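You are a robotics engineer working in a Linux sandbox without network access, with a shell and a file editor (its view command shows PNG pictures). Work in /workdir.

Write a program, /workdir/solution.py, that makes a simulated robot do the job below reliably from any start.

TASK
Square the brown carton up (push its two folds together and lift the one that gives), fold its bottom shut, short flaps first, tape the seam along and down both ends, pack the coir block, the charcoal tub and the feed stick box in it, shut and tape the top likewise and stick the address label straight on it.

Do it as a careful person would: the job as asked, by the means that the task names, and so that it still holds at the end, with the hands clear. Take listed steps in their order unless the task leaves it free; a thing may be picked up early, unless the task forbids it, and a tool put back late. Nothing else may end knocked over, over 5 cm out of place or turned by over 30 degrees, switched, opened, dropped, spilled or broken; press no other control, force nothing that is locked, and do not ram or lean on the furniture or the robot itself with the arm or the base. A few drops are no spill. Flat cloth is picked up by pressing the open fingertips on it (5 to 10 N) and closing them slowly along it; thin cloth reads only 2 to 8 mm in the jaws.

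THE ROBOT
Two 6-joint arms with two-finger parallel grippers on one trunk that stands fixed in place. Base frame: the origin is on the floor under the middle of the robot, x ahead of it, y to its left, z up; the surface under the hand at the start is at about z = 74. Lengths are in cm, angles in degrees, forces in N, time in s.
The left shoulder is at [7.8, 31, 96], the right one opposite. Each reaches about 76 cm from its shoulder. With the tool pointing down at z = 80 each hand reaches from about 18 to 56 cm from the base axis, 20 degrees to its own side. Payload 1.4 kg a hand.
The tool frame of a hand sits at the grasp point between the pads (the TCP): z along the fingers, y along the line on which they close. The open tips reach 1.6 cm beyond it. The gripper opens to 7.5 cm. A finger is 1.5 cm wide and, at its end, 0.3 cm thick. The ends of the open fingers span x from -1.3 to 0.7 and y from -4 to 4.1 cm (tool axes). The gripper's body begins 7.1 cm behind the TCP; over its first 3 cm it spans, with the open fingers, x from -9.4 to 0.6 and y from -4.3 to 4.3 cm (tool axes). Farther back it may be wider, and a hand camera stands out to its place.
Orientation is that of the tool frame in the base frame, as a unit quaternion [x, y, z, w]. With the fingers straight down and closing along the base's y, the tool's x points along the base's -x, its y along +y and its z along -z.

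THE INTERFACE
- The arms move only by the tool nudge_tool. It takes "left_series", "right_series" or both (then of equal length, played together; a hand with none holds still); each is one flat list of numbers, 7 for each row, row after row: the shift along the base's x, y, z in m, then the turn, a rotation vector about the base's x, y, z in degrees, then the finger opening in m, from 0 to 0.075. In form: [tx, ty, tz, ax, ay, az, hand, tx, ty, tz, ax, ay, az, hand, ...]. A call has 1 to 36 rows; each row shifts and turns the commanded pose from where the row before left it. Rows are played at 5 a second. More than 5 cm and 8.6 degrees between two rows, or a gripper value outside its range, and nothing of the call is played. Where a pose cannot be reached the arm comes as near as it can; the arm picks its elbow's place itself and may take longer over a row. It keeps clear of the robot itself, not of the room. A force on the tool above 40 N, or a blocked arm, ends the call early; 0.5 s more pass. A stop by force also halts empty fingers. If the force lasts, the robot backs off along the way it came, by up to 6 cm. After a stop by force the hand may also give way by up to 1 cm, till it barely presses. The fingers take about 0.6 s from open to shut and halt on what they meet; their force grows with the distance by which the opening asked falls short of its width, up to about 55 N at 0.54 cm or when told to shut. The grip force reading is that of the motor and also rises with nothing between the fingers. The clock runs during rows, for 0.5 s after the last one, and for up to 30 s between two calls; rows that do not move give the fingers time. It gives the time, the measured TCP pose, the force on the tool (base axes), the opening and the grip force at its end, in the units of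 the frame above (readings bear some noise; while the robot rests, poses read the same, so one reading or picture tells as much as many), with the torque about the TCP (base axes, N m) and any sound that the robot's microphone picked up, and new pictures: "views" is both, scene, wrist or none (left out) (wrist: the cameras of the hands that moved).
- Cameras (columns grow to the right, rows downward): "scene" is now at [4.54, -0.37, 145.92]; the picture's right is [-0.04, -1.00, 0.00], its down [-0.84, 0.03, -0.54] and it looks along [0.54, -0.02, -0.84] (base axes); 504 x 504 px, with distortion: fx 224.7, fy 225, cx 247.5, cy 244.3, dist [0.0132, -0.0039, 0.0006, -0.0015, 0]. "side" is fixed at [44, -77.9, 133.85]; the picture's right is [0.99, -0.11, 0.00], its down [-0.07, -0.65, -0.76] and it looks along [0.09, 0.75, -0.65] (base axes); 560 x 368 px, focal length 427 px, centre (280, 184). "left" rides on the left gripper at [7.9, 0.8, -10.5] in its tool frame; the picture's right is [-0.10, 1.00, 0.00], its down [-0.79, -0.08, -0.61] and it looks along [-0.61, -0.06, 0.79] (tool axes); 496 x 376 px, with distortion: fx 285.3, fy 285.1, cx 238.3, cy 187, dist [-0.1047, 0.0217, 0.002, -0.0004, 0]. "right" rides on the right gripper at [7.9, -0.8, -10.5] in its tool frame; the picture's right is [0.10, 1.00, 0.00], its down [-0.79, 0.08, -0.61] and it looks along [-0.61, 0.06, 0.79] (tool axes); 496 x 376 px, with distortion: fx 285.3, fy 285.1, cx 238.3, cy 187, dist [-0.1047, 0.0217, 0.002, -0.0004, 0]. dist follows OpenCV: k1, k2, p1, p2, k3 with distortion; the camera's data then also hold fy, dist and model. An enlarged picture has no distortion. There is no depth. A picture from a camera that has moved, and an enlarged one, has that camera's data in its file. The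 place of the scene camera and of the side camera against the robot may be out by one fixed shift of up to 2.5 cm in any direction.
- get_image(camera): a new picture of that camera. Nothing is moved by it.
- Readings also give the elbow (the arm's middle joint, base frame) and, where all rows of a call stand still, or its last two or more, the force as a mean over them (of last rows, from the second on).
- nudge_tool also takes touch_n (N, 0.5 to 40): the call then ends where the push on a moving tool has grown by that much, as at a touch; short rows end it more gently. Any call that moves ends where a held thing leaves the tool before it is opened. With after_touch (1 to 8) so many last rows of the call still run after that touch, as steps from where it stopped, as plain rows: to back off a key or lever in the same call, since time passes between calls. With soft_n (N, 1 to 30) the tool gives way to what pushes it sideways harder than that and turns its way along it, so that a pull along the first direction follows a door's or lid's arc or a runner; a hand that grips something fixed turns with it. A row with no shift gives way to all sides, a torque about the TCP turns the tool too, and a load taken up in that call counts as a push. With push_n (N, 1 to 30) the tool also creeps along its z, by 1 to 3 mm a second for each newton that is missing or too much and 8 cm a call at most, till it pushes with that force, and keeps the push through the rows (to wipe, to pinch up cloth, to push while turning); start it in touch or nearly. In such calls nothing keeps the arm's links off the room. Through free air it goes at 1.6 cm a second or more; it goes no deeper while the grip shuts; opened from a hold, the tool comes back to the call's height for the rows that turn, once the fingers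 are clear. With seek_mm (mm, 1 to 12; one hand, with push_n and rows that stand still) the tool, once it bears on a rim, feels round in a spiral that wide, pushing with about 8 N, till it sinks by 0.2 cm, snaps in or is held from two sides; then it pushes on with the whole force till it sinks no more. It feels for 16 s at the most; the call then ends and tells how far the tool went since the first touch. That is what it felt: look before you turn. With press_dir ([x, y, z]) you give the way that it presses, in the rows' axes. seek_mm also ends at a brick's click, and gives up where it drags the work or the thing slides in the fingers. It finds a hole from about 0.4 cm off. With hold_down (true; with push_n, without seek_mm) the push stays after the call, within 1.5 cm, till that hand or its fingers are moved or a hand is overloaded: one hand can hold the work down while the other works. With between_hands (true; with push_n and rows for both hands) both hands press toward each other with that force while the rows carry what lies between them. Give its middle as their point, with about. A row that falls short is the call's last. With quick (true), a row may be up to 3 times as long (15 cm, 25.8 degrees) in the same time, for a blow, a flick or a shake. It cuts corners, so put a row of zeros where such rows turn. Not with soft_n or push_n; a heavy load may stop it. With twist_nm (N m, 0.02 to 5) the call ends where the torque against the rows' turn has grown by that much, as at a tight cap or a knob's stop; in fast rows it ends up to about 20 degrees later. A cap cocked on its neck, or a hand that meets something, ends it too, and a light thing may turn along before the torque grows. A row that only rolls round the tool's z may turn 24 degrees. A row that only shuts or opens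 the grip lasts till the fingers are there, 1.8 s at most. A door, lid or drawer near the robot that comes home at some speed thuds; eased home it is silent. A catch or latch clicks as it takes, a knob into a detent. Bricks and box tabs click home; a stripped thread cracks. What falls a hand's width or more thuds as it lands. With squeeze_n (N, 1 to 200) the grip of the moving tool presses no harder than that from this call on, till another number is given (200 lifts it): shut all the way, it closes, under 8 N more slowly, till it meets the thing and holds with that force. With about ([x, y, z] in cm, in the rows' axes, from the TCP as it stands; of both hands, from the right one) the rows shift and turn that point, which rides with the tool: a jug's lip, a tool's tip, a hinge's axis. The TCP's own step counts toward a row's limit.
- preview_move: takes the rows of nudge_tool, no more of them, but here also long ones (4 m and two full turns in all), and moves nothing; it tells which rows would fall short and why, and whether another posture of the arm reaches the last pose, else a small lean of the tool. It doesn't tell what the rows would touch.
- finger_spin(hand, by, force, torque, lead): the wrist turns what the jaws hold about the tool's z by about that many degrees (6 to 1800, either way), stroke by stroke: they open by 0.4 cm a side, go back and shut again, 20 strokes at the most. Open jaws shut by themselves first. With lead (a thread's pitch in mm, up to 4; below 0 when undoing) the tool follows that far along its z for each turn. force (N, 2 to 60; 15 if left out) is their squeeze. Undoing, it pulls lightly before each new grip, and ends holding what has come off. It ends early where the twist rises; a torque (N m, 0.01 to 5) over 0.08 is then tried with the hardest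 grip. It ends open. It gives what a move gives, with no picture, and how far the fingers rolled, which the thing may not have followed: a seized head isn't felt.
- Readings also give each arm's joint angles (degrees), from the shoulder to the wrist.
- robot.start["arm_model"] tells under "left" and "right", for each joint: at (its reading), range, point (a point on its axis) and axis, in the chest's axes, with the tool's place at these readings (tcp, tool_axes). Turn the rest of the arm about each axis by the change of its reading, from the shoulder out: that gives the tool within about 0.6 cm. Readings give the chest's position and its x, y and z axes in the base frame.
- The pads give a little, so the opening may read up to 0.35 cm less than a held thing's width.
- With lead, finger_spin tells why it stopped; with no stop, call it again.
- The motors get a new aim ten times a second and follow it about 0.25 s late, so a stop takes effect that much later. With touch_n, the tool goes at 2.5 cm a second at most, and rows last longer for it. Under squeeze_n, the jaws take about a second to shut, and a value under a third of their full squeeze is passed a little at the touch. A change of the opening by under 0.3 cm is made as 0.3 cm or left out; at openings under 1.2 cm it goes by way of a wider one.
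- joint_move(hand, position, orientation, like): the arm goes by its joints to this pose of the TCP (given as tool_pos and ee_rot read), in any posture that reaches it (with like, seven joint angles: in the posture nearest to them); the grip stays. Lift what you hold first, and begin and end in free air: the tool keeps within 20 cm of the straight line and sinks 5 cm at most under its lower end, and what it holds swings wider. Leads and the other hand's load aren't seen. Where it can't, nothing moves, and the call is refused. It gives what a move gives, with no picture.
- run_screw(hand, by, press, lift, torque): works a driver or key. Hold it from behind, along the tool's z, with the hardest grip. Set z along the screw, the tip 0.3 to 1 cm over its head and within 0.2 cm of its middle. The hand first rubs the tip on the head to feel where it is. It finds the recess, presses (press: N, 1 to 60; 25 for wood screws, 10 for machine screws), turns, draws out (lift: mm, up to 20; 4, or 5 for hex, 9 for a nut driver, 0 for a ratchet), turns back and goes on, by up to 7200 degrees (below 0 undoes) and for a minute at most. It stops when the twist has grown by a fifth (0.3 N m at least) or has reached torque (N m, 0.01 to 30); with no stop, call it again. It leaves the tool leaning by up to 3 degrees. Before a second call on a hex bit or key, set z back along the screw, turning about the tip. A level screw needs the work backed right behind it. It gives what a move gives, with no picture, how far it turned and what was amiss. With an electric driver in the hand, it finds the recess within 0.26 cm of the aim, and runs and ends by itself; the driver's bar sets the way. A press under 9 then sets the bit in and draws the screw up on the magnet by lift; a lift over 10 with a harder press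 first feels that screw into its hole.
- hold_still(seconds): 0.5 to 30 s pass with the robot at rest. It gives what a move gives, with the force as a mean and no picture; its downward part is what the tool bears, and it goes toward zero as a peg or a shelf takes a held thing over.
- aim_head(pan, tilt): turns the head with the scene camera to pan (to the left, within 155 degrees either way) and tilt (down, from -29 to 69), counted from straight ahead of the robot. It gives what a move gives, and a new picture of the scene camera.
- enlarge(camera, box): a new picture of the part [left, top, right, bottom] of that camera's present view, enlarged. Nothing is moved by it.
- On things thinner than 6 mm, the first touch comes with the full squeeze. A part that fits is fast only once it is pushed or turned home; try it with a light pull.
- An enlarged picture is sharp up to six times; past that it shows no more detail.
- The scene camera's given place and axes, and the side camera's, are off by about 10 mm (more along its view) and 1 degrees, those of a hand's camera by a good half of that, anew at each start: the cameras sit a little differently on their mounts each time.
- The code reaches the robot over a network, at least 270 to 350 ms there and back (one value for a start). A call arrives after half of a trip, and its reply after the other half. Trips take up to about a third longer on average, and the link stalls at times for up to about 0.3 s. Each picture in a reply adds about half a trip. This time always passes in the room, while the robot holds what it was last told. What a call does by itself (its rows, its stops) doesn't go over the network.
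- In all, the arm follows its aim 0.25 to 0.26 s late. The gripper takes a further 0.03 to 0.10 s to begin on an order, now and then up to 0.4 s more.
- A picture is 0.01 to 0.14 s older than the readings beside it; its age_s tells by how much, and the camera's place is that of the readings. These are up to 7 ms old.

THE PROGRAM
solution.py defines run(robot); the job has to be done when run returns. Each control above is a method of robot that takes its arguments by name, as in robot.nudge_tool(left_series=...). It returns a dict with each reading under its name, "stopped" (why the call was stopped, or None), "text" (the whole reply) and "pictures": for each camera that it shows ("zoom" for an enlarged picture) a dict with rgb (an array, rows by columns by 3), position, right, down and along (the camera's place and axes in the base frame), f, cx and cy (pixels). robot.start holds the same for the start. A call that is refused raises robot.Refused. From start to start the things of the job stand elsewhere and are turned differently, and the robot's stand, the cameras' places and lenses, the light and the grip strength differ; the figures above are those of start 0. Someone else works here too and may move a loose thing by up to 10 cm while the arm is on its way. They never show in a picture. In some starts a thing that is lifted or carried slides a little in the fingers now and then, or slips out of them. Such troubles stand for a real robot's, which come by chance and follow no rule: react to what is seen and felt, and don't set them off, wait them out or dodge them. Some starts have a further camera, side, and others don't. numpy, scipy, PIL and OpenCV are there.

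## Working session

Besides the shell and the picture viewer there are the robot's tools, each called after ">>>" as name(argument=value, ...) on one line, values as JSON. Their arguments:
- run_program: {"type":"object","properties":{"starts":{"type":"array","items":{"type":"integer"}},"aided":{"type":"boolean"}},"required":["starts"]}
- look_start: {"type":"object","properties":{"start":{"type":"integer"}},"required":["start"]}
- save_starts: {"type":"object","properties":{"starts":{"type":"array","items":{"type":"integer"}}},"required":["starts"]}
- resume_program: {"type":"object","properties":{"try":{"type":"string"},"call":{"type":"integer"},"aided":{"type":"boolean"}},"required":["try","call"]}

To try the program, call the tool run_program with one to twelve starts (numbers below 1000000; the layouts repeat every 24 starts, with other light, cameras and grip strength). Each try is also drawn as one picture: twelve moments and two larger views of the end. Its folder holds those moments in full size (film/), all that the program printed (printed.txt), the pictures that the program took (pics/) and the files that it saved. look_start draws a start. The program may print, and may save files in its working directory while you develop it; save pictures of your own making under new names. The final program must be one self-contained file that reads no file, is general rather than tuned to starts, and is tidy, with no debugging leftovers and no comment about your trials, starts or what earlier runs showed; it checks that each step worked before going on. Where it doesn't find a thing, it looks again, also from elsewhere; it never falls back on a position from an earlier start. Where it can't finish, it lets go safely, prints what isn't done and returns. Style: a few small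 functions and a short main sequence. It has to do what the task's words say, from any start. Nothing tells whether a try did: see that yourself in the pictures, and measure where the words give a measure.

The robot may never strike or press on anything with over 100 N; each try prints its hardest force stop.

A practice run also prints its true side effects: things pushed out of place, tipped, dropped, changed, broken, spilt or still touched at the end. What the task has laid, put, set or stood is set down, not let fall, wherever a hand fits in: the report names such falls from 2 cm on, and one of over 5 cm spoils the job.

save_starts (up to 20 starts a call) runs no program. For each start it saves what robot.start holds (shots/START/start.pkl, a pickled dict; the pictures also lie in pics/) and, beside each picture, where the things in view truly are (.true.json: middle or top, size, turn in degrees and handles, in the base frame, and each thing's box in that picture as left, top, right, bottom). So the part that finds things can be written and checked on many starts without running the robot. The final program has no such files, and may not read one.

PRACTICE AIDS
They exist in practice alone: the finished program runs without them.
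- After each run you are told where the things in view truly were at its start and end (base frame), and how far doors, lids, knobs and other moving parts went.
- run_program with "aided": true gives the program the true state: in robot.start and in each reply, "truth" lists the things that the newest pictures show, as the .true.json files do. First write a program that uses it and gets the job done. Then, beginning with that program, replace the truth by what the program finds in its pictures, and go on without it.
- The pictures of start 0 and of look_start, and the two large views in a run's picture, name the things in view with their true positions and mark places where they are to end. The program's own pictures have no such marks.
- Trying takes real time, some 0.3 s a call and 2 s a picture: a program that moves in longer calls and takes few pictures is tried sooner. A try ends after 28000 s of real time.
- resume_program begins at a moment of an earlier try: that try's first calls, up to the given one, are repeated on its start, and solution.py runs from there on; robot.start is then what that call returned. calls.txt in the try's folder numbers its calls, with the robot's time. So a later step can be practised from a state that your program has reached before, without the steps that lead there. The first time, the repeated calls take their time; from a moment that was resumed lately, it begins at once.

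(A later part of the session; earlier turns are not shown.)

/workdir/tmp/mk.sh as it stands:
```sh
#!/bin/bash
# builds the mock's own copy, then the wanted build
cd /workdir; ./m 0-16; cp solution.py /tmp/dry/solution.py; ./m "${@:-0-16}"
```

View /workdir/tmp/a.png

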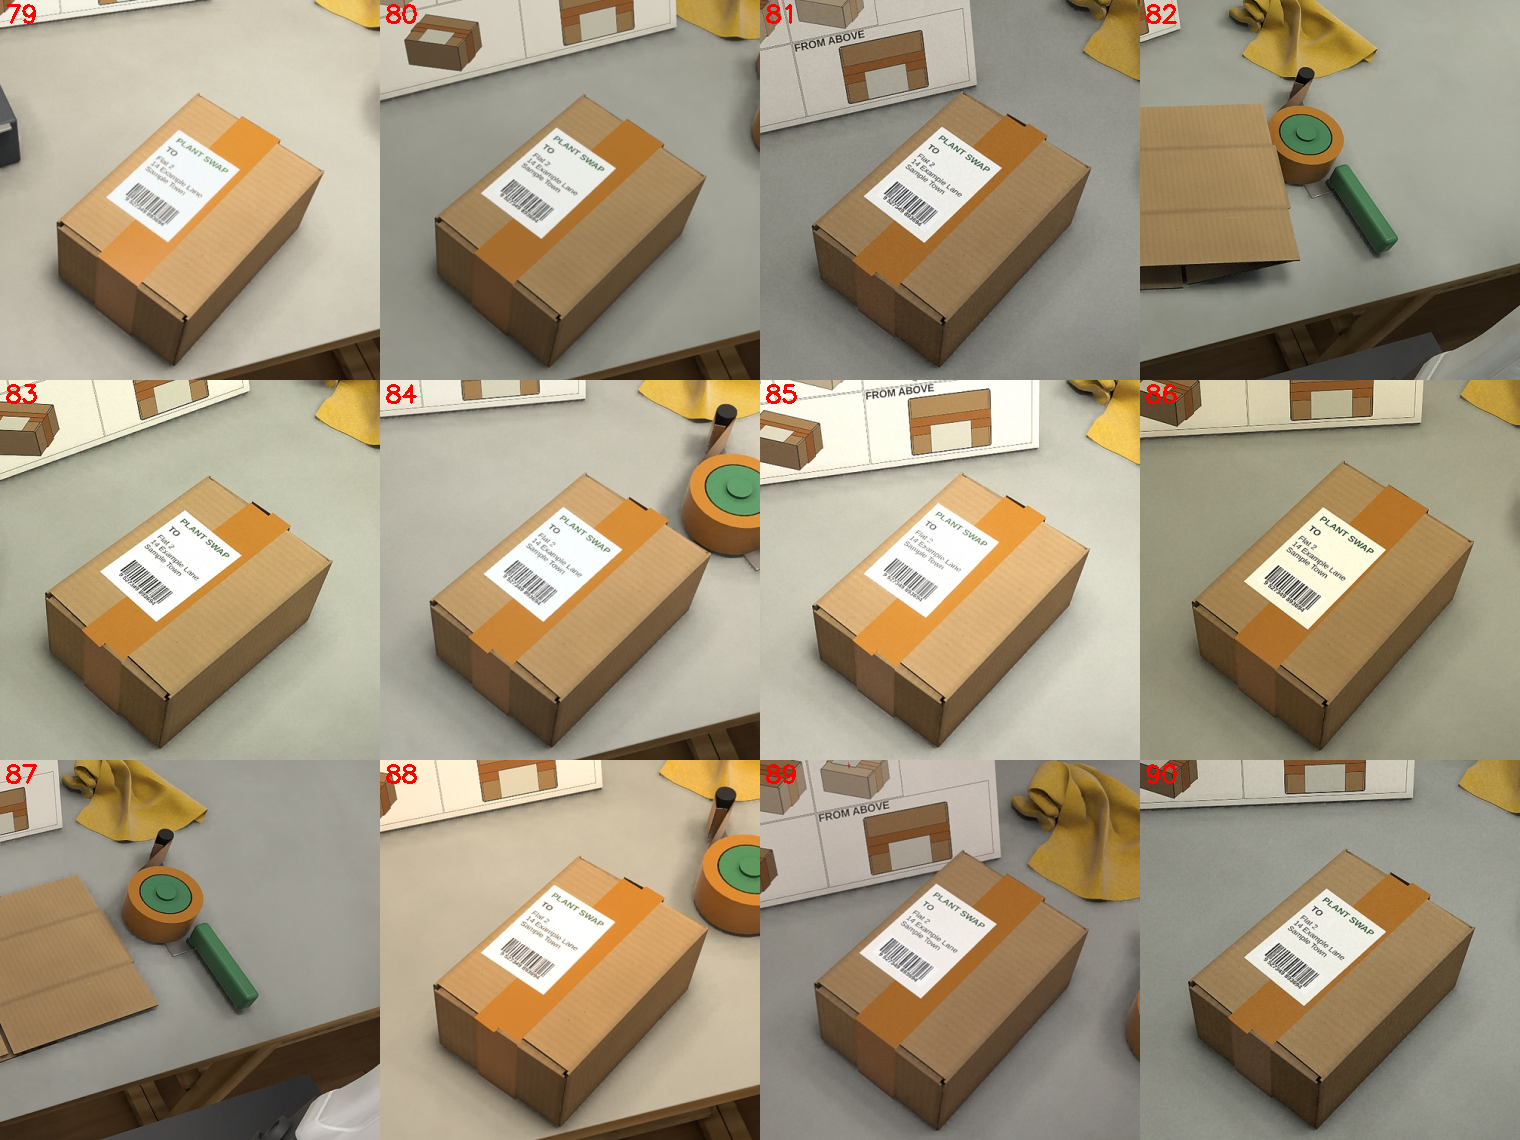

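```bash
cd /workdir && grep -n "fingertips\|find_mount" tmp/dry.py src/*.py | cut -c1-140; tmp/mk.sh 0-16 && timeout 500 python tmp/dry.py 3 0-2 +cal 2>&1 | tail -5
```

```text
src/d_cal.py:75:        """Postures with the hand straight down, where the readings place the fingertips well."""
src/d_cal.py:100:def find_mount(arm, views):
src/d_cal.py:101:    """Where the hand's camera sits on its mount, from the fingertips in its pictures."""
src/g_job.py:13:    """The pose with these axes whose fingertips just touch the plane through a point."""
src/g_job.py:20:    """Those tool axes with which the fingertips touch a plane first, not the fingers' sloping backs."""
src/g_look.py:152:            find_mount(rig.arms[hand], views)
src/h_square.py:7:    """The left fingertips on the strip of the lower flap that the upper one leaves bare."""
src/h_square.py:12:    """The right fingertips beside the fold that gives."""
src/h_square.py:23:    """The left fingertips against the fold that stays on the table."""
src/i_turn.py:79:    """Two fingertips take the carton by its end walls like a hinge and lead it through sixteen states.
src/k_tape.py:184:    """The left fingertips press down at about this pose, and harder until they feel the force."""
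src/k_tape.py:218:    """The left fingertips press on the far flap, clear of the gun's way over the last edge."""
src/m_label.py:67:    """Lays the label on the top; the right fingertips hold it while the left ones slip out."""
 3 step 2 ok troubles 0 real 2
```

>>> run_program(starts=[91,92,93,94,95,96,97,98,99,100,101,102], aided=true)

```text
start 91: the program ran to its end; ended at 1962 s after 583 calls; force stops 0; side effects: none; picture: runs/091_start91/film.png
truly, at the start (base frame, cm): brown carton middle [42.1, -14.2, 74.2], turned -82.0 degrees; coir block middle [32.2, 3.7, 75.8], turned 1.0 degrees; brown carton inside top [37.7, -14.9, 81.8], turned -82.0 degrees; charcoal tub middle [33.3, 14.2, 76.8], turned 145.0 degrees; feed stick box middle [47.4, 9.9, 75.5], turned 81.0 degrees; address label middle [57.1, 3.8, 81.5], turned -99.0 degrees; brown carton left bottom flap middle [33.2, -12.0, 74.8], turned to 0.0 degrees (shut 90.0, open 0.0); brown carton front bottom flap middle [33.3, -15.5, 74.2], turned to 0.0 degrees (shut 90.0, open 0.0); brown carton left wall middle [41.6, -10.7, 74.8], turned to 2.0 degrees (shut 90.0, open 0.0); brown carton back bottom flap middle [35.5, -30.3, 75.1], turned to 0.0 degrees (shut 90.0, open 0.0); brown carton left top flap middle [50.0, -9.5, 74.8], turned to 0.0 degrees (shut 90.0, open 0.0); brown carton back wall middle [44.3, -29.1, 75.1], turned to 178.0 degrees (shut 90.0, open 0.0); brown carton front top flap middle [50.9, -12.9, 74.2], turned to 0.0 degrees (shut 90.0, open 0.0); brown carton back top flap middle [53.0, -27.8, 75.1], turned to 0.0 degrees (shut 90.0, open 0.0); label feeder middle [59.7, 3.4, 77.7], turned -99.0 degrees
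truly, at the end (base frame, cm): brown carton middle [50.2, -21.0, 79.2], turned -58.0 degrees; coir block middle [48.5, -23.7, 76.5], turned -57.0 degrees; brown carton inside top [43.7, -25.0, 74.8], turned -58.0 degrees; charcoal tub middle [42.2, -24.6, 77.1], turned -95.0 degrees; feed stick box middle [45.7, -30.7, 76.2], turned -61.0 degrees; address label middle [46.1, -22.8, 84.5], turned -148.0 degrees; green tape gun middle [44.9, -52.3, 76.9], turned 1.0 degrees; brown carton back wall middle [37.2, -29.0, 79.2], turned to 90.1 degrees (shut 90.0, open 0.0); brown carton back top flap middle [40.4, -27.0, 84.3], turned to 90.3 degrees (shut 90.0, open 0.0); brown carton right top flap middle [47.6, -31.3, 83.9], turned to 90.0 degrees (shut 90.0, open 0.0); brown carton right wall middle [49.5, -34.5, 79.2], turned to 89.9 degrees (shut 90.0, open 0.0); brown carton back bottom flap middle [40.4, -27.0, 74.2], turned to 90.0 degrees (shut 90.0, open 0.0)
truly, parts that move: brown carton left bottom flap turns from 90 (shut) to 0 (open) degrees: 0 at the start, 0 to 147.8 on the way, 89.7 at the end; brown carton front bottom flap turns from 90 (shut) to 0 (open) degrees: 0 at the start, -2.2 to 90.3 on the way, 90 at the end; brown carton left wall turns from 90 (shut) to 0 (open) degrees: 2 at the start, 2 to 135 on the way, 89.9 at the end; brown carton back bottom flap turns from 90 (shut) to 0 (open) degrees: 0 at the start, -18.9 to 90.3 on the way, 90 at the end; brown carton left top flap turns from 90 (shut) to 0 (open) degrees: 0 at the start, 0 to 149.3 on the way, 90.5 at the end; brown carton back wall turns from 90 (shut) to 0 (open) degrees: 178 at the start, 45 to 178 on the way, 90.1 at the end; brown carton front top flap turns from 90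 (shut) to 0 (open) degrees: 0 at the start, -1.5 to 90.3 on the way, 90.3 at the end; brown carton back top flap turns from 90 (shut) to 0 (open) degrees: 0 at the start, -1.3 to 90.4 on the way, 90.3 at the end
step 16 ok troubles 0 real 4271

start 92: the program ran to its end; ended at 2133 s after 641 calls; force stops 0; side effects: none; picture: runs/091_start92/film.png
truly, at the start (base frame, cm): brown carton middle [45.2, -15.0, 74.2], turned -74.0 degrees; coir block middle [43.3, 3.8, 75.8], turned -6.0 degrees; brown carton inside top [40.9, -16.2, 81.8], turned -74.0 degrees; charcoal tub middle [42.6, 12.6, 76.8], turned -132.0 degrees; feed stick box middle [53.7, 10.2, 75.5], turned -98.0 degrees; address label middle [63.4, 8.7, 81.5], turned -89.0 degrees; brown carton front bottom flap middle [36.6, -17.3, 74.2], turned to 0.0 degrees (shut 90.0, open 0.0); brown carton left bottom flap middle [36.1, -13.9, 74.8], turned to 0.0 degrees (shut 90.0, open 0.0); brown carton back bottom flap middle [40.7, -31.8, 75.1], turned to 0.0 degrees (shut 90.0, open 0.0); brown carton left wall middle [44.3, -11.6, 74.8], turned to 2.0 degrees (shut 90.0, open 0.0); brown carton back wall middle [49.2, -29.4, 75.1], turned to 178.0 degrees (shut 90.0, open 0.0); brown carton left top flap middle [52.4, -9.3, 74.8], turned to 0.0 degrees (shut 90.0, open 0.0); brown carton front top flap middle [53.8, -12.6, 74.2], turned to 0.0 degrees (shut 90.0, open 0.0); brown carton back top flap middle [57.8, -27.0, 75.1], turned to 0.0 degrees (shut 90.0, open 0.0); label feeder middle [66.0, 8.8, 77.7], turned -89.0 degrees; green tape gun middle [56.4, -48.3, 76.9], turned 2.0 degrees
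truly, at the end (base frame, cm): brown carton middle [54.5, -16.1, 79.2], turned -59.0 degrees; coir block middle [52.3, -18.2, 76.5], turned -61.0 degrees; brown carton inside top [47.9, -20.0, 74.8], turned -59.0 degrees; charcoal tub middle [46.4, -20.0, 77.1], turned 1.0 degrees; feed stick box middle [49.9, -26.6, 76.2], turned 121.0 degrees; address label middle [50.2, -19.1, 84.5], turned -149.0 degrees; brown carton back wall middle [41.6, -24.4, 79.2], turned to 92.5 degrees (shut 90.0, open 0.0); brown carton back top flap middle [44.9, -22.5, 84.3], turned to 90.2 degrees (shut 90.0, open 0.0); green tape gun middle [55.2, -48.4, 76.9], turned 2.0 degrees
truly, parts that move: brown carton front bottom flap turns from 90 (shut) to 0 (open) degrees: 0 at the start, -1.9 to 90.3 on the way, 90 at the end; brown carton left bottom flap turns from 90 (shut) to 0 (open) degrees: 0 at the start, 0 to 148.9 on the way, 89.7 at the end; brown carton back bottom flap turns from 90 (shut) to 0 (open) degrees: 0 at the start, -18.7 to 90.4 on the way, 90 at the end; brown carton left wall turns from 90 (shut) to 0 (open) degrees: 2 at the start, 2 to 135 on the way, 87.5 at the end; brown carton back wall turns from 90 (shut) to 0 (open) degrees: 178 at the start, 45 to 178 on the way, 92.5 at the end; brown carton left top flap turns from 90 (shut) to 0 (open) degrees: 0 at the start, -0.9 to 150.1 on the way, 91 at the end; brown carton front top flap turns from 90 (shut) to 0 (open) degrees: 0 at the start, -0.6 to 90.3 on the way, 90.3 at the end; brown carton back top flap turns from 90 (shut) to 0 (open) degrees: 0 at the start, -1 to 90.3 on the way, 90.2 at the end
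step 16 ok troubles 0 real 4571

start 93: the program ran to its end; ended at 2174 s after 756 calls; force stops 0; side effects: swap carton back bottom is still touched; swap carton front bottom is still touched; swap gun is still touched; picture: runs/091_start93/film.png
truly, at the start (base frame, cm): brown carton middle [53.0, -24.5, 74.2], turned -90.0 degrees; coir block middle [44.0, -7.0, 75.8], turned -2.0 degrees; brown carton inside top [48.5, -24.5, 81.8], turned -90.0 degrees; charcoal tub middle [38.4, 4.4, 76.8], turned -84.0 degrees; feed stick box middle [56.0, -6.4, 75.5], turned 76.0 degrees; address label middle [64.5, -3.0, 81.5], turned -90.0 degrees; brown carton front bottom flap middle [44.1, -24.5, 74.2], turned to 0.0 degrees (shut 90.0, open 0.0); brown carton left bottom flap middle [44.5, -21.0, 74.8], turned to 0.0 degrees (shut 90.0, open 0.0); brown carton back bottom flap middle [44.1, -39.5, 75.1], turned to 0.0 degrees (shut 90.0, open 0.0); brown carton right bottom flap middle [44.5, -43.0, 74.4], turned to -0.0 degrees (shut 90.0, open 0.0); brown carton left wall middle [53.0, -21.0, 74.8], turned to 2.0 degrees (shut 90.0, open 0.0); brown carton back wall middle [53.0, -39.5, 75.1], turned to 178.0 degrees (shut 90.0, open 0.0); brown carton left top flap middle [61.5, -21.0, 74.8], turned to 0.0 degrees (shut 90.0, open 0.0); brown carton front top flap middle [61.9, -24.5, 74.2], turned to 0.0 degrees (shut 90.0, open 0.0); brown carton back top flap middle [61.9, -39.5, 75.1], turned to 0.0 degrees (shut 90.0, open 0.0)
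truly, at the end (base frame, cm): brown carton middle [40.4, -29.2, 86.6], turned -55.0 degrees; coir block middle [43.9, -6.1, 75.8], turned 0.0 degrees; brown carton inside top [46.8, -24.8, 91.1], turned -55.0 degrees; charcoal tub middle [38.4, 4.4, 76.8], turned -84.0 degrees; feed stick box middle [56.0, -6.4, 75.5], turned 76.0 degrees; address label middle [64.5, -3.0, 81.5], turned -90.0 degrees; brown carton left bottom flap middle [42.6, -19.1, 91.3], turned to 90.1 degrees (shut 90.0, open 0.0); brown carton left wall middle [40.6, -15.9, 86.6], turned to 87.4 degrees (shut 90.0, open 0.0); green tape gun middle [60.6, -44.0, 99.4], turned 105.0 degrees; brown carton front bottom flap middle [43.6, -27.0, 91.7], turned to 90.3 degrees (shut 90.0, open 0.0); brown carton back bottom flap middle [50.3, -23.2, 91.7], turned to 90.3 degrees (shut 90.0, open 0.0); brown carton left top flap middle [40.7, -15.9, 78.1], turned to 0.7 degrees (shut 90.0, open 0.0); brown carton back wall middle [53.5, -21.0, 86.6], turned to 92.6 degrees (shut 90.0, open 0.0); brown carton right bottom flap middle [51.3, -31.1, 91.3], turned to 90.7 degrees (shut 90.0, open 0.0); brown carton front top flap middle [40.5, -29.1, 77.8], turned to 1.2 degrees (shut 90.0, open 0.0); brown carton back top flap middle [53.5, -21.0, 77.8], turned to -1.3 degrees (shut 90.0, open 0.0)
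truly, parts that move: brown carton front bottom flap turns from 90 (shut) to 0 (open) degrees: 0 at the start, -1.9 to 90.3 on the way, 90.3 at the end; brown carton left bottom flap turns from 90 (shut) to 0 (open) degrees: 0 at the start, -1 to 145.3 on the way, 90.1 at the end; brown carton back bottom flap turns from 90 (shut) to 0 (open) degrees: 0 at the start, -17.3 to 90.3 on the way, 90.3 at the end; brown carton right bottom flap turns from 90 (shut) to 0 (open) degrees: -0 at the start, -6.1 to 149.8 on the way, 90.7 at the end; brown carton left wall turns from 90 (shut) to 0 (open) degrees: 2 at the start, 2 to 135 on the way, 87.4 at the end; brown carton back wall turns from 90 (shut) to 0 (open) degrees: 178 at the start, 45 to 178 on the way, 92.6 at the end; brown carton left top flap turns from 90 (shut) to 0 (open) degrees: 0 at the start, 0 to 0.8 on the way, 0.7 at the end; brown carton front top flap turns from 90 (shut) to 0 (open) degrees: 0 at the start, -0.8 to 3.6 on the way, 1.2 at the end
step 6 FAILED Failed('gave up') troubles 7 real 4959

start 94: the program ran to its end; ended at 1910 s after 573 calls; force stops 0; side effects: none; picture: runs/091_start94/film.png
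truly, at the start (base frame, cm): brown carton middle [40.2, -21.0, 74.2], turned -83.0 degrees; coir block middle [35.2, -0.3, 75.8], turned 81.0 degrees; brown carton inside top [35.8, -21.5, 81.8], turned -83.0 degrees; charcoal tub middle [37.1, 10.2, 76.8], turned -89.0 degrees; feed stick box middle [46.3, -1.5, 75.5], turned 116.0 degrees; address label middle [60.4, -0.5, 81.5], turned -102.0 degrees; brown carton front bottom flap middle [31.4, -22.0, 74.2], turned to 0.0 degrees (shut 90.0, open 0.0); brown carton left bottom flap middle [31.4, -18.4, 74.8], turned to 0.0 degrees (shut 90.0, open 0.0); brown carton back bottom flap middle [33.1, -36.9, 75.1], turned to 0.0 degrees (shut 90.0, open 0.0); brown carton left wall middle [39.8, -17.5, 74.8], turned to 2.0 degrees (shut 90.0, open 0.0); brown carton back wall middle [41.9, -35.8, 75.1], turned to 178.0 degrees (shut 90.0, open 0.0); brown carton left top flap middle [48.2, -16.5, 74.8], turned to 0.0 degrees (shut 90.0, open 0.0); brown carton front top flap middle [49.0, -19.9, 74.2], turned to 0.0 degrees (shut 90.0, open 0.0); brown carton back top flap middle [50.7, -34.8, 75.1], turned to 0.0 degrees (shut 90.0, open 0.0); green tape gun middle [50.2, -55.0, 76.9], turned 15.0 degrees
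truly, at the end (base frame, cm): brown carton middle [49.9, -20.3, 79.2], turned -61.0 degrees; coir block middle [47.7, -22.4, 76.5], turned -63.0 degrees; brown carton inside top [43.1, -24.0, 74.8], turned -61.0 degrees; charcoal tub middle [41.8, -24.0, 77.1], turned -89.0 degrees; feed stick box middle [44.5, -30.5, 76.2], turned -61.0 degrees; address label middle [46.1, -22.8, 84.5], turned -151.0 degrees; brown carton back wall middle [36.7, -28.2, 79.2], turned to 92.6 degrees (shut 90.0, open 0.0); brown carton back top flap middle [40.1, -26.4, 84.3], turned to 90.2 degrees (shut 90.0, open 0.0); green tape gun middle [49.8, -54.7, 76.9], turned 28.0 degrees; brown carton right top flap middle [46.7, -30.8, 83.9], turned to 90.0 degrees (shut 90.0, open 0.0); brown carton right wall middle [48.7, -34.0, 79.2], turned to 87.4 degrees (shut 90.0, open 0.0); brown carton back bottom flap middle [40.1, -26.4, 74.2], turned to 90.0 degrees (shut 90.0, open 0.0)
truly, parts that move: brown carton front bottom flap turns from 90 (shut) to 0 (open) degrees: 0 at the start, -3.1 to 90.3 on the way, 90 at the end; brown carton left bottom flap turns from 90 (shut) to 0 (open) degrees: 0 at the start, -0.3 to 147.2 on the way, 89.7 at the end; brown carton back bottom flap turns from 90 (shut) to 0 (open) degrees: 0 at the start, -18.1 to 90.3 on the way, 90 at the end; brown carton left wall turns from 90 (shut) to 0 (open) degrees: 2 at the start, 2 to 135 on the way, 87.4 at the end; brown carton back wall turns from 90 (shut) to 0 (open) degrees: 178 at the start, 45 to 178 on the way, 92.6 at the end; brown carton left top flap turns from 90 (shut) to 0 (open) degrees: 0 at the start, 0 to 145.8 on the way, 90 at the end; brown carton front top flap turns from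 90 (shut) to 0 (open) degrees: 0 at the start, -0.5 to 90.3 on the way, 90.3 at the end; brown carton back top flap turns from 90 (shut) to 0 (open) degrees: 0 at the start, -1.3 to 90.3 on the way, 90.2 at the end
step 16 ok troubles 0 real 4264

start 95: the program ran to its end; ended at 2506 s after 756 calls; force stops 1, the hardest at 40 N; side effects: none; picture: runs/091_start95/film.png
truly, at the start (base frame, cm): brown carton middle [53.1, -24.0, 74.2], turned -86.0 degrees; coir block middle [48.5, -7.2, 75.8], turned 0.0 degrees; brown carton inside top [48.6, -24.4, 81.8], turned -86.0 degrees; charcoal tub middle [40.3, 1.4, 76.8], turned -80.0 degrees; feed stick box middle [53.8, 1.9, 75.5], turned -166.0 degrees; address label middle [66.6, -2.1, 81.5], turned -86.0 degrees; brown carton left bottom flap middle [44.3, -21.2, 74.8], turned to 0.0 degrees (shut 90.0, open 0.0); brown carton front bottom flap middle [44.2, -24.7, 74.2], turned to 0.0 degrees (shut 90.0, open 0.0); brown carton left wall middle [52.8, -20.5, 74.8], turned to 2.0 degrees (shut 90.0, open 0.0); brown carton back bottom flap middle [45.4, -39.7, 75.1], turned to 0.0 degrees (shut 90.0, open 0.0); brown carton back wall middle [54.2, -39.0, 75.1], turned to 178.0 degrees (shut 90.0, open 0.0); brown carton left top flap middle [61.3, -19.9, 74.8], turned to 0.0 degrees (shut 90.0, open 0.0); brown carton front top flap middle [61.9, -23.3, 74.2], turned to 0.0 degrees (shut 90.0, open 0.0); brown carton back top flap middle [63.1, -38.3, 75.1], turned to 0.0 degrees (shut 90.0, open 0.0)
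truly, at the end (base frame, cm): brown carton middle [54.4, -20.4, 79.2], turned -60.0 degrees; coir block middle [52.3, -22.5, 76.5], turned 119.0 degrees; brown carton inside top [47.8, -24.2, 74.8], turned -60.0 degrees; charcoal tub middle [46.3, -24.4, 77.1], turned -63.0 degrees; feed stick box middle [49.6, -30.6, 76.2], turned -61.0 degrees; address label middle [50.0, -23.1, 84.5], turned -147.0 degrees; brown carton back wall middle [41.5, -28.6, 79.2], turned to 92.4 degrees (shut 90.0, open 0.0); brown carton back top flap middle [44.8, -26.7, 84.3], turned to 90.2 degrees (shut 90.0, open 0.0); brown carton right top flap middle [51.5, -30.9, 83.9], turned to 90.0 degrees (shut 90.0, open 0.0); green tape gun middle [56.4, -60.3, 76.9], turned -5.0 degrees; brown carton right wall middle [53.6, -34.2, 79.2], turned to 87.6 degrees (shut 90.0, open 0.0)
truly, parts that move: brown carton left bottom flap turns from 90 (shut) to 0 (open) degrees: 0 at the start, -1.5 to 147.2 on the way, 89.7 at the end; brown carton front bottom flap turns from 90 (shut) to 0 (open) degrees: 0 at the start, -4.9 to 90.4 on the way, 90 at the end; brown carton left wall turns from 90 (shut) to 0 (open) degrees: 2 at the start, 2 to 135 on the way, 87.6 at the end; brown carton back bottom flap turns from 90 (shut) to 0 (open) degrees: 0 at the start, -16.6 to 90.3 on the way, 90 at the end; brown carton back wall turns from 90 (shut) to 0 (open) degrees: 178 at the start, 45 to 178 on the way, 92.4 at the end; brown carton left top flap turns from 90 (shut) to 0 (open) degrees: 0 at the start, -1.1 to 149.2 on the way, 90.4 at the end; brown carton front top flap turns from 90 (shut) to 0 (open) degrees: 0 at the start, -2.3 to 90.3 on the way, 90.3 at the end; brown carton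 back top flap turns from 90 (shut) to 0 (open) degrees: 0 at the start, -2.3 to 90.4 on the way, 90.2 at the end
step 16 ok troubles 5 real 5129

start 96: the program ran to its end; ended at 2054 s after 626 calls; force stops 0; side effects: none; picture: runs/091_start96/film.png
truly, at the start (base frame, cm): coir block middle [48.6, 3.6, 75.8], turned 7.0 degrees; brown carton inside top [40.8, -13.5, 81.8], turned -93.0 degrees; charcoal tub middle [68.4, -2.0, 76.8], turned -6.0 degrees; feed stick box middle [50.8, 16.0, 75.5], turned -97.0 degrees; address label middle [62.9, 12.0, 81.5], turned -83.0 degrees; brown carton left bottom flap middle [36.9, -9.7, 74.8], turned to 0.0 degrees (shut 90.0, open 0.0); brown carton front bottom flap middle [36.4, -13.2, 74.2], turned to 0.0 degrees (shut 90.0, open 0.0); brown carton left wall middle [45.4, -10.2, 74.8], turned to 2.0 degrees (shut 90.0, open 0.0); brown carton back bottom flap middle [35.5, -28.2, 75.1], turned to 0.0 degrees (shut 90.0, open 0.0); brown carton right bottom flap middle [35.7, -31.7, 74.4], turned to -0.0 degrees (shut 90.0, open 0.0); brown carton back wall middle [44.4, -28.7, 75.1], turned to 178.0 degrees (shut 90.0, open 0.0); brown carton left top flap middle [53.9, -10.7, 74.8], turned to 0.0 degrees (shut 90.0, open 0.0); brown carton right wall middle [44.2, -32.2, 74.4], turned to 2.0 degrees (shut 90.0, open 0.0); brown carton front top flap middle [54.1, -14.2, 74.2], turned to 0.0 degrees (shut 90.0, open 0.0); brown carton back top flap middle [53.2, -29.2, 75.1], turned to 0.0 degrees (shut 90.0, open 0.0); green tape gun middle [46.9, -48.9, 76.9], turned 5.0 degrees
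truly, at the end (base frame, cm): brown carton middle [50.4, -19.0, 79.2], turned -59.0 degrees; coir block middle [48.6, -21.6, 76.5], turned 122.0 degrees; brown carton inside top [43.8, -22.9, 74.8], turned -59.0 degrees; charcoal tub middle [42.6, -22.7, 77.1], turned 77.0 degrees; feed stick box middle [45.9, -28.8, 76.2], turned -61.0 degrees; address label middle [46.3, -21.1, 84.5], turned -149.0 degrees; green tape gun middle [46.5, -49.6, 76.9], turned 5.0 degrees; brown carton back wall middle [37.2, -26.8, 79.2], turned to 90.2 degrees (shut 90.0, open 0.0); brown carton back top flap middle [40.5, -24.9, 84.3], turned to 90.2 degrees (shut 90.0, open 0.0); brown carton right top flap middle [47.5, -29.2, 83.9], turned to 90.0 degrees (shut 90.0, open 0.0); brown carton right wall middle [49.5, -32.5, 79.2], turned to 89.8 degrees (shut 90.0, open 0.0)
truly, parts that move: brown carton left bottom flap turns from 90 (shut) to 0 (open) degrees: 0 at the start, 0 to 148.1 on the way, 89.7 at the end; brown carton front bottom flap turns from 90 (shut) to 0 (open) degrees: 0 at the start, -2.2 to 90.3 on the way, 90 at the end; brown carton left wall turns from 90 (shut) to 0 (open) degrees: 2 at the start, 2 to 135 on the way, 89.8 at the end; brown carton back bottom flap turns from 90 (shut) to 0 (open) degrees: 0 at the start, -17.3 to 90.3 on the way, 90 at the end; brown carton right bottom flap turns from 90 (shut) to 0 (open) degrees: -0 at the start, -0.6 to 150.9 on the way, 89.7 at the end; brown carton back wall turns from 90 (shut) to 0 (open) degrees: 178 at the start, 45 to 178 on the way, 90.2 at the end; brown carton left top flap turns from 90 (shut) to 0 (open) degrees: 0 at the start, 0 to 146.7 on the way, 90 at the end; brown carton right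 wall turns from 90 (shut) to 0 (open) degrees: 2 at the start, 2 to 135 on the way, 89.8 at the end
step 16 ok troubles 1 real 4491

start 97: the program ran to its end; ended at 2000 s after 595 calls; force stops 0; side effects: none; picture: runs/091_start97/film.png
truly, at the start (base frame, cm): brown carton middle [43.0, -14.5, 74.2], turned -90.0 degrees; coir block middle [34.0, 3.0, 75.8], turned -2.0 degrees; brown carton inside top [38.5, -14.5, 81.8], turned -90.0 degrees; charcoal tub middle [35.0, 15.2, 76.8], turned -20.0 degrees; feed stick box middle [45.6, 13.3, 75.5], turned 180.0 degrees; address label middle [54.5, 7.0, 81.5], turned -90.0 degrees; brown carton front bottom flap middle [34.1, -14.5, 74.2], turned to 0.0 degrees (shut 90.0, open 0.0); brown carton left bottom flap middle [34.5, -11.0, 74.8], turned to 0.0 degrees (shut 90.0, open 0.0); brown carton back bottom flap middle [34.1, -29.5, 75.1], turned to 0.0 degrees (shut 90.0, open 0.0); brown carton left wall middle [43.0, -11.0, 74.8], turned to 2.0 degrees (shut 90.0, open 0.0); brown carton right bottom flap middle [34.5, -33.0, 74.4], turned to -0.0 degrees (shut 90.0, open 0.0); label feeder middle [57.1, 7.0, 77.7], turned -90.0 degrees; brown carton back wall middle [43.0, -29.5, 75.1], turned to 178.0 degrees (shut 90.0, open 0.0); brown carton right wall middle [43.0, -33.0, 74.4], turned to 2.0 degrees (shut 90.0, open 0.0); brown carton left top flap middle [51.5, -11.0, 74.8], turned to 0.0 degrees (shut 90.0, open 0.0); brown carton front top flap middle [51.9, -14.5, 74.2], turned to 0.0 degrees (shut 90.0, open 0.0)
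truly, at the end (base frame, cm): brown carton middle [49.4, -19.0, 79.2], turned -56.0 degrees; coir block middle [47.7, -21.9, 76.5], turned -58.0 degrees; brown carton inside top [43.0, -23.2, 74.8], turned -56.0 degrees; charcoal tub middle [41.6, -23.1, 77.1], turned 103.0 degrees; feed stick box middle [45.2, -29.1, 76.2], turned 121.0 degrees; address label middle [45.4, -21.6, 84.5], turned -147.0 degrees; green tape gun middle [43.9, -50.7, 76.9], turned 3.0 degrees; brown carton back wall middle [36.7, -27.5, 79.2], turned to 90.1 degrees (shut 90.0, open 0.0); brown carton back top flap middle [39.8, -25.4, 84.3], turned to 90.2 degrees (shut 90.0, open 0.0); brown carton right top flap middle [47.1, -29.4, 83.9], turned to 90.0 degrees (shut 90.0, open 0.0); brown carton right wall middle [49.2, -32.6, 79.2], turned to 89.9 degrees (shut 90.0, open 0.0)
truly, parts that move: brown carton front bottom flap turns from 90 (shut) to 0 (open) degrees: 0 at the start, -8.3 to 90.3 on the way, 90 at the end; brown carton left bottom flap turns from 90 (shut) to 0 (open) degrees: 0 at the start, -0.1 to 147.3 on the way, 89.7 at the end; brown carton back bottom flap turns from 90 (shut) to 0 (open) degrees: 0 at the start, -18.2 to 90.4 on the way, 90 at the end; brown carton left wall turns from 90 (shut) to 0 (open) degrees: 2 at the start, 2 to 135 on the way, 89.9 at the end; brown carton right bottom flap turns from 90 (shut) to 0 (open) degrees: -0 at the start, -0.7 to 150.7 on the way, 89.7 at the end; brown carton back wall turns from 90 (shut) to 0 (open) degrees: 178 at the start, 45 to 178 on the way, 90.1 at the end; brown carton right wall turns from 90 (shut) to 0 (open) degrees: 2 at the start, 2 to 135 on the way, 89.9 at the end; brown carton left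 top flap turns from 90 (shut) to 0 (open) degrees: 0 at the start, 0 to 148.1 on the way, 90 at the end
step 16 ok troubles 1 real 4419

start 98: the program ran to its end; ended at 2025 s after 628 calls; force stops 0; side effects: none; picture: runs/091_start98/film.png
truly, at the start (base frame, cm): brown carton middle [37.1, -8.8, 74.2], turned -92.0 degrees; coir block middle [41.0, 13.5, 75.8], turned -55.0 degrees; brown carton inside top [32.6, -8.6, 81.8], turned -92.0 degrees; charcoal tub middle [29.3, 18.8, 76.8], turned 56.0 degrees; feed stick box middle [41.8, 24.5, 75.5], turned 168.0 degrees; address label middle [57.8, 14.6, 81.5], turned -83.0 degrees; brown carton left bottom flap middle [28.8, -5.0, 74.8], turned to 0.0 degrees (shut 90.0, open 0.0); brown carton front bottom flap middle [28.2, -8.5, 74.2], turned to 0.0 degrees (shut 90.0, open 0.0); brown carton left wall middle [37.2, -5.3, 74.8], turned to 2.0 degrees (shut 90.0, open 0.0); brown carton back bottom flap middle [27.6, -23.4, 75.1], turned to 0.0 degrees (shut 90.0, open 0.0); brown carton left top flap middle [45.7, -5.7, 74.8], turned to 0.0 degrees (shut 90.0, open 0.0); brown carton front top flap middle [46.0, -9.2, 74.2], turned to 0.0 degrees (shut 90.0, open 0.0); brown carton back wall middle [36.5, -23.8, 75.1], turned to 178.0 degrees (shut 90.0, open 0.0); brown carton back top flap middle [45.3, -24.2, 75.1], turned to 0.0 degrees (shut 90.0, open 0.0); label feeder middle [60.4, 15.0, 77.7], turned -83.0 degrees
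truly, at the end (base frame, cm): brown carton middle [49.8, -16.0, 79.2], turned -59.0 degrees; coir block middle [47.6, -17.9, 76.5], turned -60.0 degrees; charcoal tub middle [41.8, -20.3, 77.1], turned -166.0 degrees; feed stick box middle [45.3, -26.6, 76.2], turned 120.0 degrees; address label middle [45.5, -19.1, 84.5], turned -149.0 degrees; green tape gun middle [45.1, -42.8, 76.9], turned 11.0 degrees; brown carton back wall middle [36.9, -24.4, 79.2], turned to 92.2 degrees (shut 90.0, open 0.0); brown carton back top flap middle [40.2, -22.4, 84.3], turned to 90.2 degrees (shut 90.0, open 0.0)
truly, parts that move: brown carton left bottom flap turns from 90 (shut) to 0 (open) degrees: 0 at the start, 0 to 144.7 on the way, 89.7 at the end; brown carton front bottom flap turns from 90 (shut) to 0 (open) degrees: 0 at the start, -3.4 to 90.4 on the way, 90 at the end; brown carton left wall turns from 90 (shut) to 0 (open) degrees: 2 at the start, 2 to 135 on the way, 87.8 at the end; brown carton back bottom flap turns from 90 (shut) to 0 (open) degrees: 0 at the start, -16.6 to 90.4 on the way, 90 at the end; brown carton left top flap turns from 90 (shut) to 0 (open) degrees: 0 at the start, 0 to 149.2 on the way, 90 at the end; brown carton front top flap turns from 90 (shut) to 0 (open) degrees: 0 at the start, -0.7 to 90.3 on the way, 90.3 at the end; brown carton back wall turns from 90 (shut) to 0 (open) degrees: 178 at the start, 45 to 178 on the way, 92.2 at the end; brown carton back top flap turns from 90 (shut) to 0 (open) degrees: 0 at the start, -2 to 90.3 on the way, 90.2 at the end
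step 16 ok troubles 1 real 4413

start 99: the program ran to its end; ended at 1982 s after 603 calls; force stops 0; side effects: none; picture: runs/091_start99/film.png
truly, at the start (base frame, cm): brown carton middle [46.3, -4.6, 74.2], turned -87.0 degrees; coir block middle [38.6, 15.2, 75.8], turned -4.0 degrees; brown carton inside top [41.8, -4.9, 81.8], turned -87.0 degrees; charcoal tub middle [47.3, 23.6, 76.8], turned 163.0 degrees; feed stick box middle [48.1, 13.1, 75.5], turned 86.0 degrees; address label middle [57.6, 18.4, 81.5], turned -99.0 degrees; brown carton left bottom flap middle [37.6, -1.6, 74.8], turned to 0.0 degrees (shut 90.0, open 0.0); brown carton front bottom flap middle [37.4, -5.2, 74.2], turned to 0.0 degrees (shut 90.0, open 0.0); brown carton back bottom flap middle [38.3, -20.1, 75.1], turned to 0.0 degrees (shut 90.0, open 0.0); brown carton left wall middle [46.1, -1.1, 74.8], turned to 2.0 degrees (shut 90.0, open 0.0); brown carton right bottom flap middle [38.9, -23.6, 74.4], turned to -0.0 degrees (shut 90.0, open 0.0); label feeder middle [60.2, 18.0, 77.7], turned -99.0 degrees; brown carton back wall middle [47.2, -19.6, 75.1], turned to 178.0 degrees (shut 90.0, open 0.0); brown carton right wall middle [47.4, -23.1, 74.4], turned to 2.0 degrees (shut 90.0, open 0.0); brown carton left top flap middle [54.5, -0.6, 74.8], turned to 0.0 degrees (shut 90.0, open 0.0); brown carton front top flap middle [55.2, -4.1, 74.2], turned to 0.0 degrees (shut 90.0, open 0.0)
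truly, at the end (base frame, cm): brown carton middle [50.2, -16.1, 79.2], turned -60.0 degrees; coir block middle [48.0, -18.2, 76.5], turned -62.0 degrees; brown carton inside top [43.6, -20.0, 74.8], turned -60.0 degrees; charcoal tub middle [42.3, -20.2, 77.1], turned 139.0 degrees; feed stick box middle [45.4, -26.4, 76.2], turned 120.0 degrees; address label middle [46.1, -18.2, 84.5], turned -149.0 degrees; brown carton back wall middle [37.3, -24.4, 79.2], turned to 92.4 degrees (shut 90.0, open 0.0); brown carton back top flap middle [40.6, -22.5, 84.3], turned to 90.2 degrees (shut 90.0, open 0.0); brown carton right top flap middle [47.3, -26.7, 83.9], turned to 90.0 degrees (shut 90.0, open 0.0); brown carton right wall middle [49.4, -29.9, 79.2], turned to 87.6 degrees (shut 90.0, open 0.0); green tape gun middle [51.7, -37.7, 76.9], turned 12.0 degrees
truly, parts that move: brown carton left bottom flap turns from 90 (shut) to 0 (open) degrees: 0 at the start, 0 to 148.5 on the way, 89.7 at the end; brown carton front bottom flap turns from 90 (shut) to 0 (open) degrees: 0 at the start, -6.6 to 90.4 on the way, 90 at the end; brown carton back bottom flap turns from 90 (shut) to 0 (open) degrees: 0 at the start, -18.1 to 90.3 on the way, 90 at the end; brown carton left wall turns from 90 (shut) to 0 (open) degrees: 2 at the start, 2 to 135 on the way, 87.6 at the end; brown carton right bottom flap turns from 90 (shut) to 0 (open) degrees: -0 at the start, -1 to 150.8 on the way, 89.7 at the end; brown carton back wall turns from 90 (shut) to 0 (open) degrees: 178 at the start, 45 to 178 on the way, 92.4 at the end; brown carton right wall turns from 90 (shut) to 0 (open) degrees: 2 at the start, 2 to 135 on the way, 87.6 at the end; brown carton left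 top flap turns from 90 (shut) to 0 (open) degrees: 0 at the start, 0 to 150.4 on the way, 91.1 at the end
step 16 ok troubles 0 real 4284

start 100: the program ran to its end; ended at 1923 s after 577 calls; force stops 0; side effects: none; picture: runs/091_start100/film.png
truly, at the start (base frame, cm): coir block middle [42.1, -0.2, 75.8], turned -4.0 degrees; brown carton inside top [41.0, -17.6, 81.8], turned -92.0 degrees; charcoal tub middle [29.0, 8.7, 76.8], turned -108.0 degrees; feed stick box middle [37.6, 9.6, 75.5], turned 100.0 degrees; address label middle [55.8, 4.0, 81.5], turned -116.0 degrees; brown carton left bottom flap middle [37.1, -14.0, 74.8], turned to 0.0 degrees (shut 90.0, open 0.0); brown carton front bottom flap middle [36.6, -17.5, 74.2], turned to 0.0 degrees (shut 90.0, open 0.0); brown carton left wall middle [45.6, -14.3, 74.8], turned to 2.0 degrees (shut 90.0, open 0.0); brown carton back bottom flap middle [36.1, -32.5, 75.1], turned to 0.0 degrees (shut 90.0, open 0.0); brown carton back wall middle [45.0, -32.8, 75.1], turned to 178.0 degrees (shut 90.0, open 0.0); brown carton right bottom flap middle [36.4, -36.0, 74.4], turned to -0.0 degrees (shut 90.0, open 0.0); brown carton left top flap middle [54.0, -14.5, 74.8], turned to 0.0 degrees (shut 90.0, open 0.0); brown carton right wall middle [44.9, -36.3, 74.4], turned to 2.0 degrees (shut 90.0, open 0.0); brown carton front top flap middle [54.3, -18.0, 74.2], turned to 0.0 degrees (shut 90.0, open 0.0); brown carton back top flap middle [53.9, -33.0, 75.1], turned to 0.0 degrees (shut 90.0, open 0.0); label feeder middle [58.1, 2.9, 77.7], turned -116.0 degrees
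truly, at the end (base frame, cm): brown carton middle [50.1, -20.8, 79.2], turned -59.0 degrees; coir block middle [48.1, -23.2, 76.5], turned -61.0 degrees; brown carton inside top [43.5, -24.7, 74.8], turned -59.0 degrees; feed stick box middle [45.1, -30.9, 76.2], turned -61.0 degrees; address label middle [46.2, -22.9, 84.5], turned -151.0 degrees; green tape gun middle [44.3, -53.6, 76.9], turned -16.0 degrees; brown carton back wall middle [36.9, -28.7, 79.2], turned to 90.3 degrees (shut 90.0, open 0.0); brown carton back top flap middle [40.2, -26.8, 84.3], turned to 90.2 degrees (shut 90.0, open 0.0); brown carton right top flap middle [47.3, -31.1, 83.9], turned to 90.0 degrees (shut 90.0, open 0.0); brown carton right wall middle [49.2, -34.4, 79.2], turned to 89.7 degrees (shut 90.0, open 0.0); brown carton back bottom flap middle [40.2, -26.8, 74.2], turned to 90.0 degrees (shut 90.0, open 0.0); brown carton right bottom flap middle [47.3, -31.1, 74.5], turned to 89.7 degrees (shut 90.0, open 0.0); brown carton left top flap middle [39.8, -18.4, 83.9], turned to 90.0 degrees (shut 90.0, open 0.0); brown carton front top flap middle [46.9, -22.8, 84.3], turned to 90.3 degrees (shut 90.0, open 0.0)
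truly, parts that move: brown carton left bottom flap turns from 90 (shut) to 0 (open) degrees: 0 at the start, 0 to 145.5 on the way, 89.7 at the end; brown carton front bottom flap turns from 90 (shut) to 0 (open) degrees: 0 at the start, -4.7 to 90.3 on the way, 90 at the end; brown carton left wall turns from 90 (shut) to 0 (open) degrees: 2 at the start, 2 to 135 on the way, 89.7 at the end; brown carton back bottom flap turns from 90 (shut) to 0 (open) degrees: 0 at the start, -17.9 to 90.3 on the way, 90 at the end; brown carton back wall turns from 90 (shut) to 0 (open) degrees: 178 at the start, 45 to 178 on the way, 90.3 at the end; brown carton right bottom flap turns from 90 (shut) to 0 (open) degrees: -0 at the start, -0.1 to 149 on the way, 89.7 at the end; brown carton left top flap turns from 90 (shut) to 0 (open) degrees: 0 at the start, 0 to 147.4 on the way, 90 at the end; brown carton right wall turns from 90 (shut) to 0 (open) degrees: 2 at the start, 2 to 135 on the way, 89.7 at the end
step 16 ok troubles 0 real 4324

start 101: the program ran to its end; ended at 1992 s after 591 calls; force stops 0; side effects: none; picture: runs/091_start101/film.png
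truly, at the start (base frame, cm): coir block middle [28.6, 10.7, 75.8], turned 1.0 degrees; brown carton inside top [33.5, -9.2, 81.8], turned -67.0 degrees; charcoal tub middle [39.5, 10.2, 76.8], turned 106.0 degrees; feed stick box middle [33.9, 21.9, 75.5], turned -14.0 degrees; address label middle [52.9, 14.2, 81.5], turned -91.0 degrees; brown carton front bottom flap middle [29.5, -11.0, 74.2], turned to 0.0 degrees (shut 90.0, open 0.0); brown carton left bottom flap middle [28.4, -7.6, 74.8], turned to 0.0 degrees (shut 90.0, open 0.0); brown carton left wall middle [36.2, -4.2, 74.8], turned to 2.0 degrees (shut 90.0, open 0.0); brown carton back bottom flap middle [35.4, -24.7, 75.1], turned to 0.0 degrees (shut 90.0, open 0.0); brown carton back wall middle [43.6, -21.2, 75.1], turned to 178.0 degrees (shut 90.0, open 0.0); brown carton left top flap middle [44.0, -0.8, 74.8], turned to 0.0 degrees (shut 90.0, open 0.0); brown carton front top flap middle [45.8, -3.9, 74.2], turned to 0.0 degrees (shut 90.0, open 0.0); brown carton right wall middle [45.0, -24.4, 74.4], turned to 2.0 degrees (shut 90.0, open 0.0); brown carton back top flap middle [51.7, -17.7, 75.1], turned to 0.0 degrees (shut 90.0, open 0.0); brown carton right top flap middle [52.8, -21.0, 74.4], turned to -0.0 degrees (shut 90.0, open 0.0); green tape gun middle [40.5, -41.7, 76.9], turned -9.0 degrees
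truly, at the end (base frame, cm): brown carton middle [50.1, -16.4, 79.2], turned -59.0 degrees; coir block middle [47.7, -18.3, 76.5], turned -61.0 degrees; brown carton inside top [43.5, -20.3, 74.8], turned -59.0 degrees; charcoal tub middle [41.6, -20.3, 77.3], turned -113.0 degrees; feed stick box middle [45.2, -26.9, 76.2], turned 120.0 degrees; address label middle [46.5, -18.8, 84.5], turned -148.0 degrees; green tape gun middle [39.5, -42.1, 76.9], turned -9.0 degrees; brown carton back wall middle [37.3, -24.9, 79.2], turned to 92.6 degrees (shut 90.0, open 0.0); brown carton back top flap middle [40.6, -22.9, 84.3], turned to 90.2 degrees (shut 90.0, open 0.0); brown carton right top flap middle [47.4, -27.0, 83.9], turned to 90.0 degrees (shut 90.0, open 0.0); brown carton right wall middle [49.5, -30.2, 79.2], turned to 87.4 degrees (shut 90.0, open 0.0)
truly, parts that move: brown carton front bottom flap turns from 90 (shut) to 0 (open) degrees: 0 at the start, -3.6 to 90.3 on the way, 90 at the end; brown carton left bottom flap turns from 90 (shut) to 0 (open) degrees: 0 at the start, 0 to 146.6 on the way, 89.7 at the end; brown carton left wall turns from 90 (shut) to 0 (open) degrees: 2 at the start, 2 to 135 on the way, 87.4 at the end; brown carton back bottom flap turns from 90 (shut) to 0 (open) degrees: 0 at the start, -19.9 to 90.3 on the way, 90 at the end; brown carton back wall turns from 90 (shut) to 0 (open) degrees: 178 at the start, 45 to 178 on the way, 92.6 at the end; brown carton left top flap turns from 90 (shut) to 0 (open) degrees: 0 at the start, 0 to 148.8 on the way, 90.2 at the end; brown carton front top flap turns from 90 (shut) to 0 (open) degrees: 0 at the start, -0.2 to 90.3 on the way, 90.3 at the end; brown carton right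 wall turns from 90 (shut) to 0 (open) degrees: 2 at the start, 2 to 135 on the way, 87.4 at the end
step 16 ok troubles 0 real 4472

start 102: the program ran to its end; ended at 2104 s after 676 calls; force stops 0; side effects: none; picture: runs/091_start102/film.png
truly, at the start (base frame, cm): brown carton middle [43.0, -13.6, 74.2], turned -87.0 degrees; coir block middle [29.7, 1.2, 75.8], turned 12.0 degrees; brown carton inside top [38.5, -13.8, 81.8], turned -87.0 degrees; charcoal tub middle [24.5, 14.3, 76.8], turned 129.0 degrees; feed stick box middle [34.6, 10.5, 75.5], turned 18.0 degrees; address label middle [51.5, 8.1, 81.5], turned -104.0 degrees; brown carton left bottom flap middle [34.4, -10.4, 74.8], turned to 0.0 degrees (shut 90.0, open 0.0); brown carton front bottom flap middle [34.1, -13.9, 74.2], turned to 0.0 degrees (shut 90.0, open 0.0); brown carton left wall middle [42.8, -10.0, 74.8], turned to 2.0 degrees (shut 90.0, open 0.0); brown carton back bottom flap middle [34.8, -28.9, 75.1], turned to 0.0 degrees (shut 90.0, open 0.0); brown carton back wall middle [43.7, -28.5, 75.1], turned to 178.0 degrees (shut 90.0, open 0.0); brown carton right bottom flap middle [35.3, -32.4, 74.4], turned to -0.0 degrees (shut 90.0, open 0.0); brown carton left top flap middle [51.3, -9.7, 74.8], turned to 0.0 degrees (shut 90.0, open 0.0); brown carton front top flap middle [51.9, -13.2, 74.2], turned to 0.0 degrees (shut 90.0, open 0.0); brown carton right wall middle [43.8, -32.1, 74.4], turned to 2.0 degrees (shut 90.0, open 0.0); label feeder middle [54.0, 7.4, 77.7], turned -104.0 degrees
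truly, at the end (base frame, cm): brown carton middle [49.6, -15.5, 79.2], turned -59.0 degrees; coir block middle [47.6, -17.7, 76.5], turned -60.0 degrees; brown carton inside top [43.1, -19.5, 74.8], turned -59.0 degrees; charcoal tub middle [41.7, -19.5, 77.1], turned 120.0 degrees; feed stick box middle [45.3, -25.8, 76.2], turned 123.0 degrees; address label middle [45.2, -18.0, 84.5], turned -147.0 degrees; green tape gun middle [37.6, -51.1, 76.9], turned 4.0 degrees; brown carton back wall middle [36.9, -24.0, 79.2], turned to 92.5 degrees (shut 90.0, open 0.0)
truly, parts that move: brown carton left bottom flap turns from 90 (shut) to 0 (open) degrees: 0 at the start, 0 to 145.7 on the way, 89.7 at the end; brown carton front bottom flap turns from 90 (shut) to 0 (open) degrees: 0 at the start, -3.8 to 90.3 on the way, 90 at the end; brown carton left wall turns from 90 (shut) to 0 (open) degrees: 2 at the start, 2 to 135 on the way, 87.5 at the end; brown carton back bottom flap turns from 90 (shut) to 0 (open) degrees: 0 at the start, -19.9 to 90.3 on the way, 90 at the end; brown carton back wall turns from 90 (shut) to 0 (open) degrees: 178 at the start, 45 to 178 on the way, 92.5 at the end; brown carton right bottom flap turns from 90 (shut) to 0 (open) degrees: -0 at the start, -2.1 to 150 on the way, 89.7 at the end; brown carton left top flap turns from 90 (shut) to 0 (open) degrees: 0 at the start, 0 to 147.8 on the way, 90 at the end; brown carton front top flap turns from 90 (shut) to 0 (open) degrees: 0 at the start, -1.8 to 90.4 on the way, 90.3 at the end
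step 16 ok troubles 1 real 4757
```

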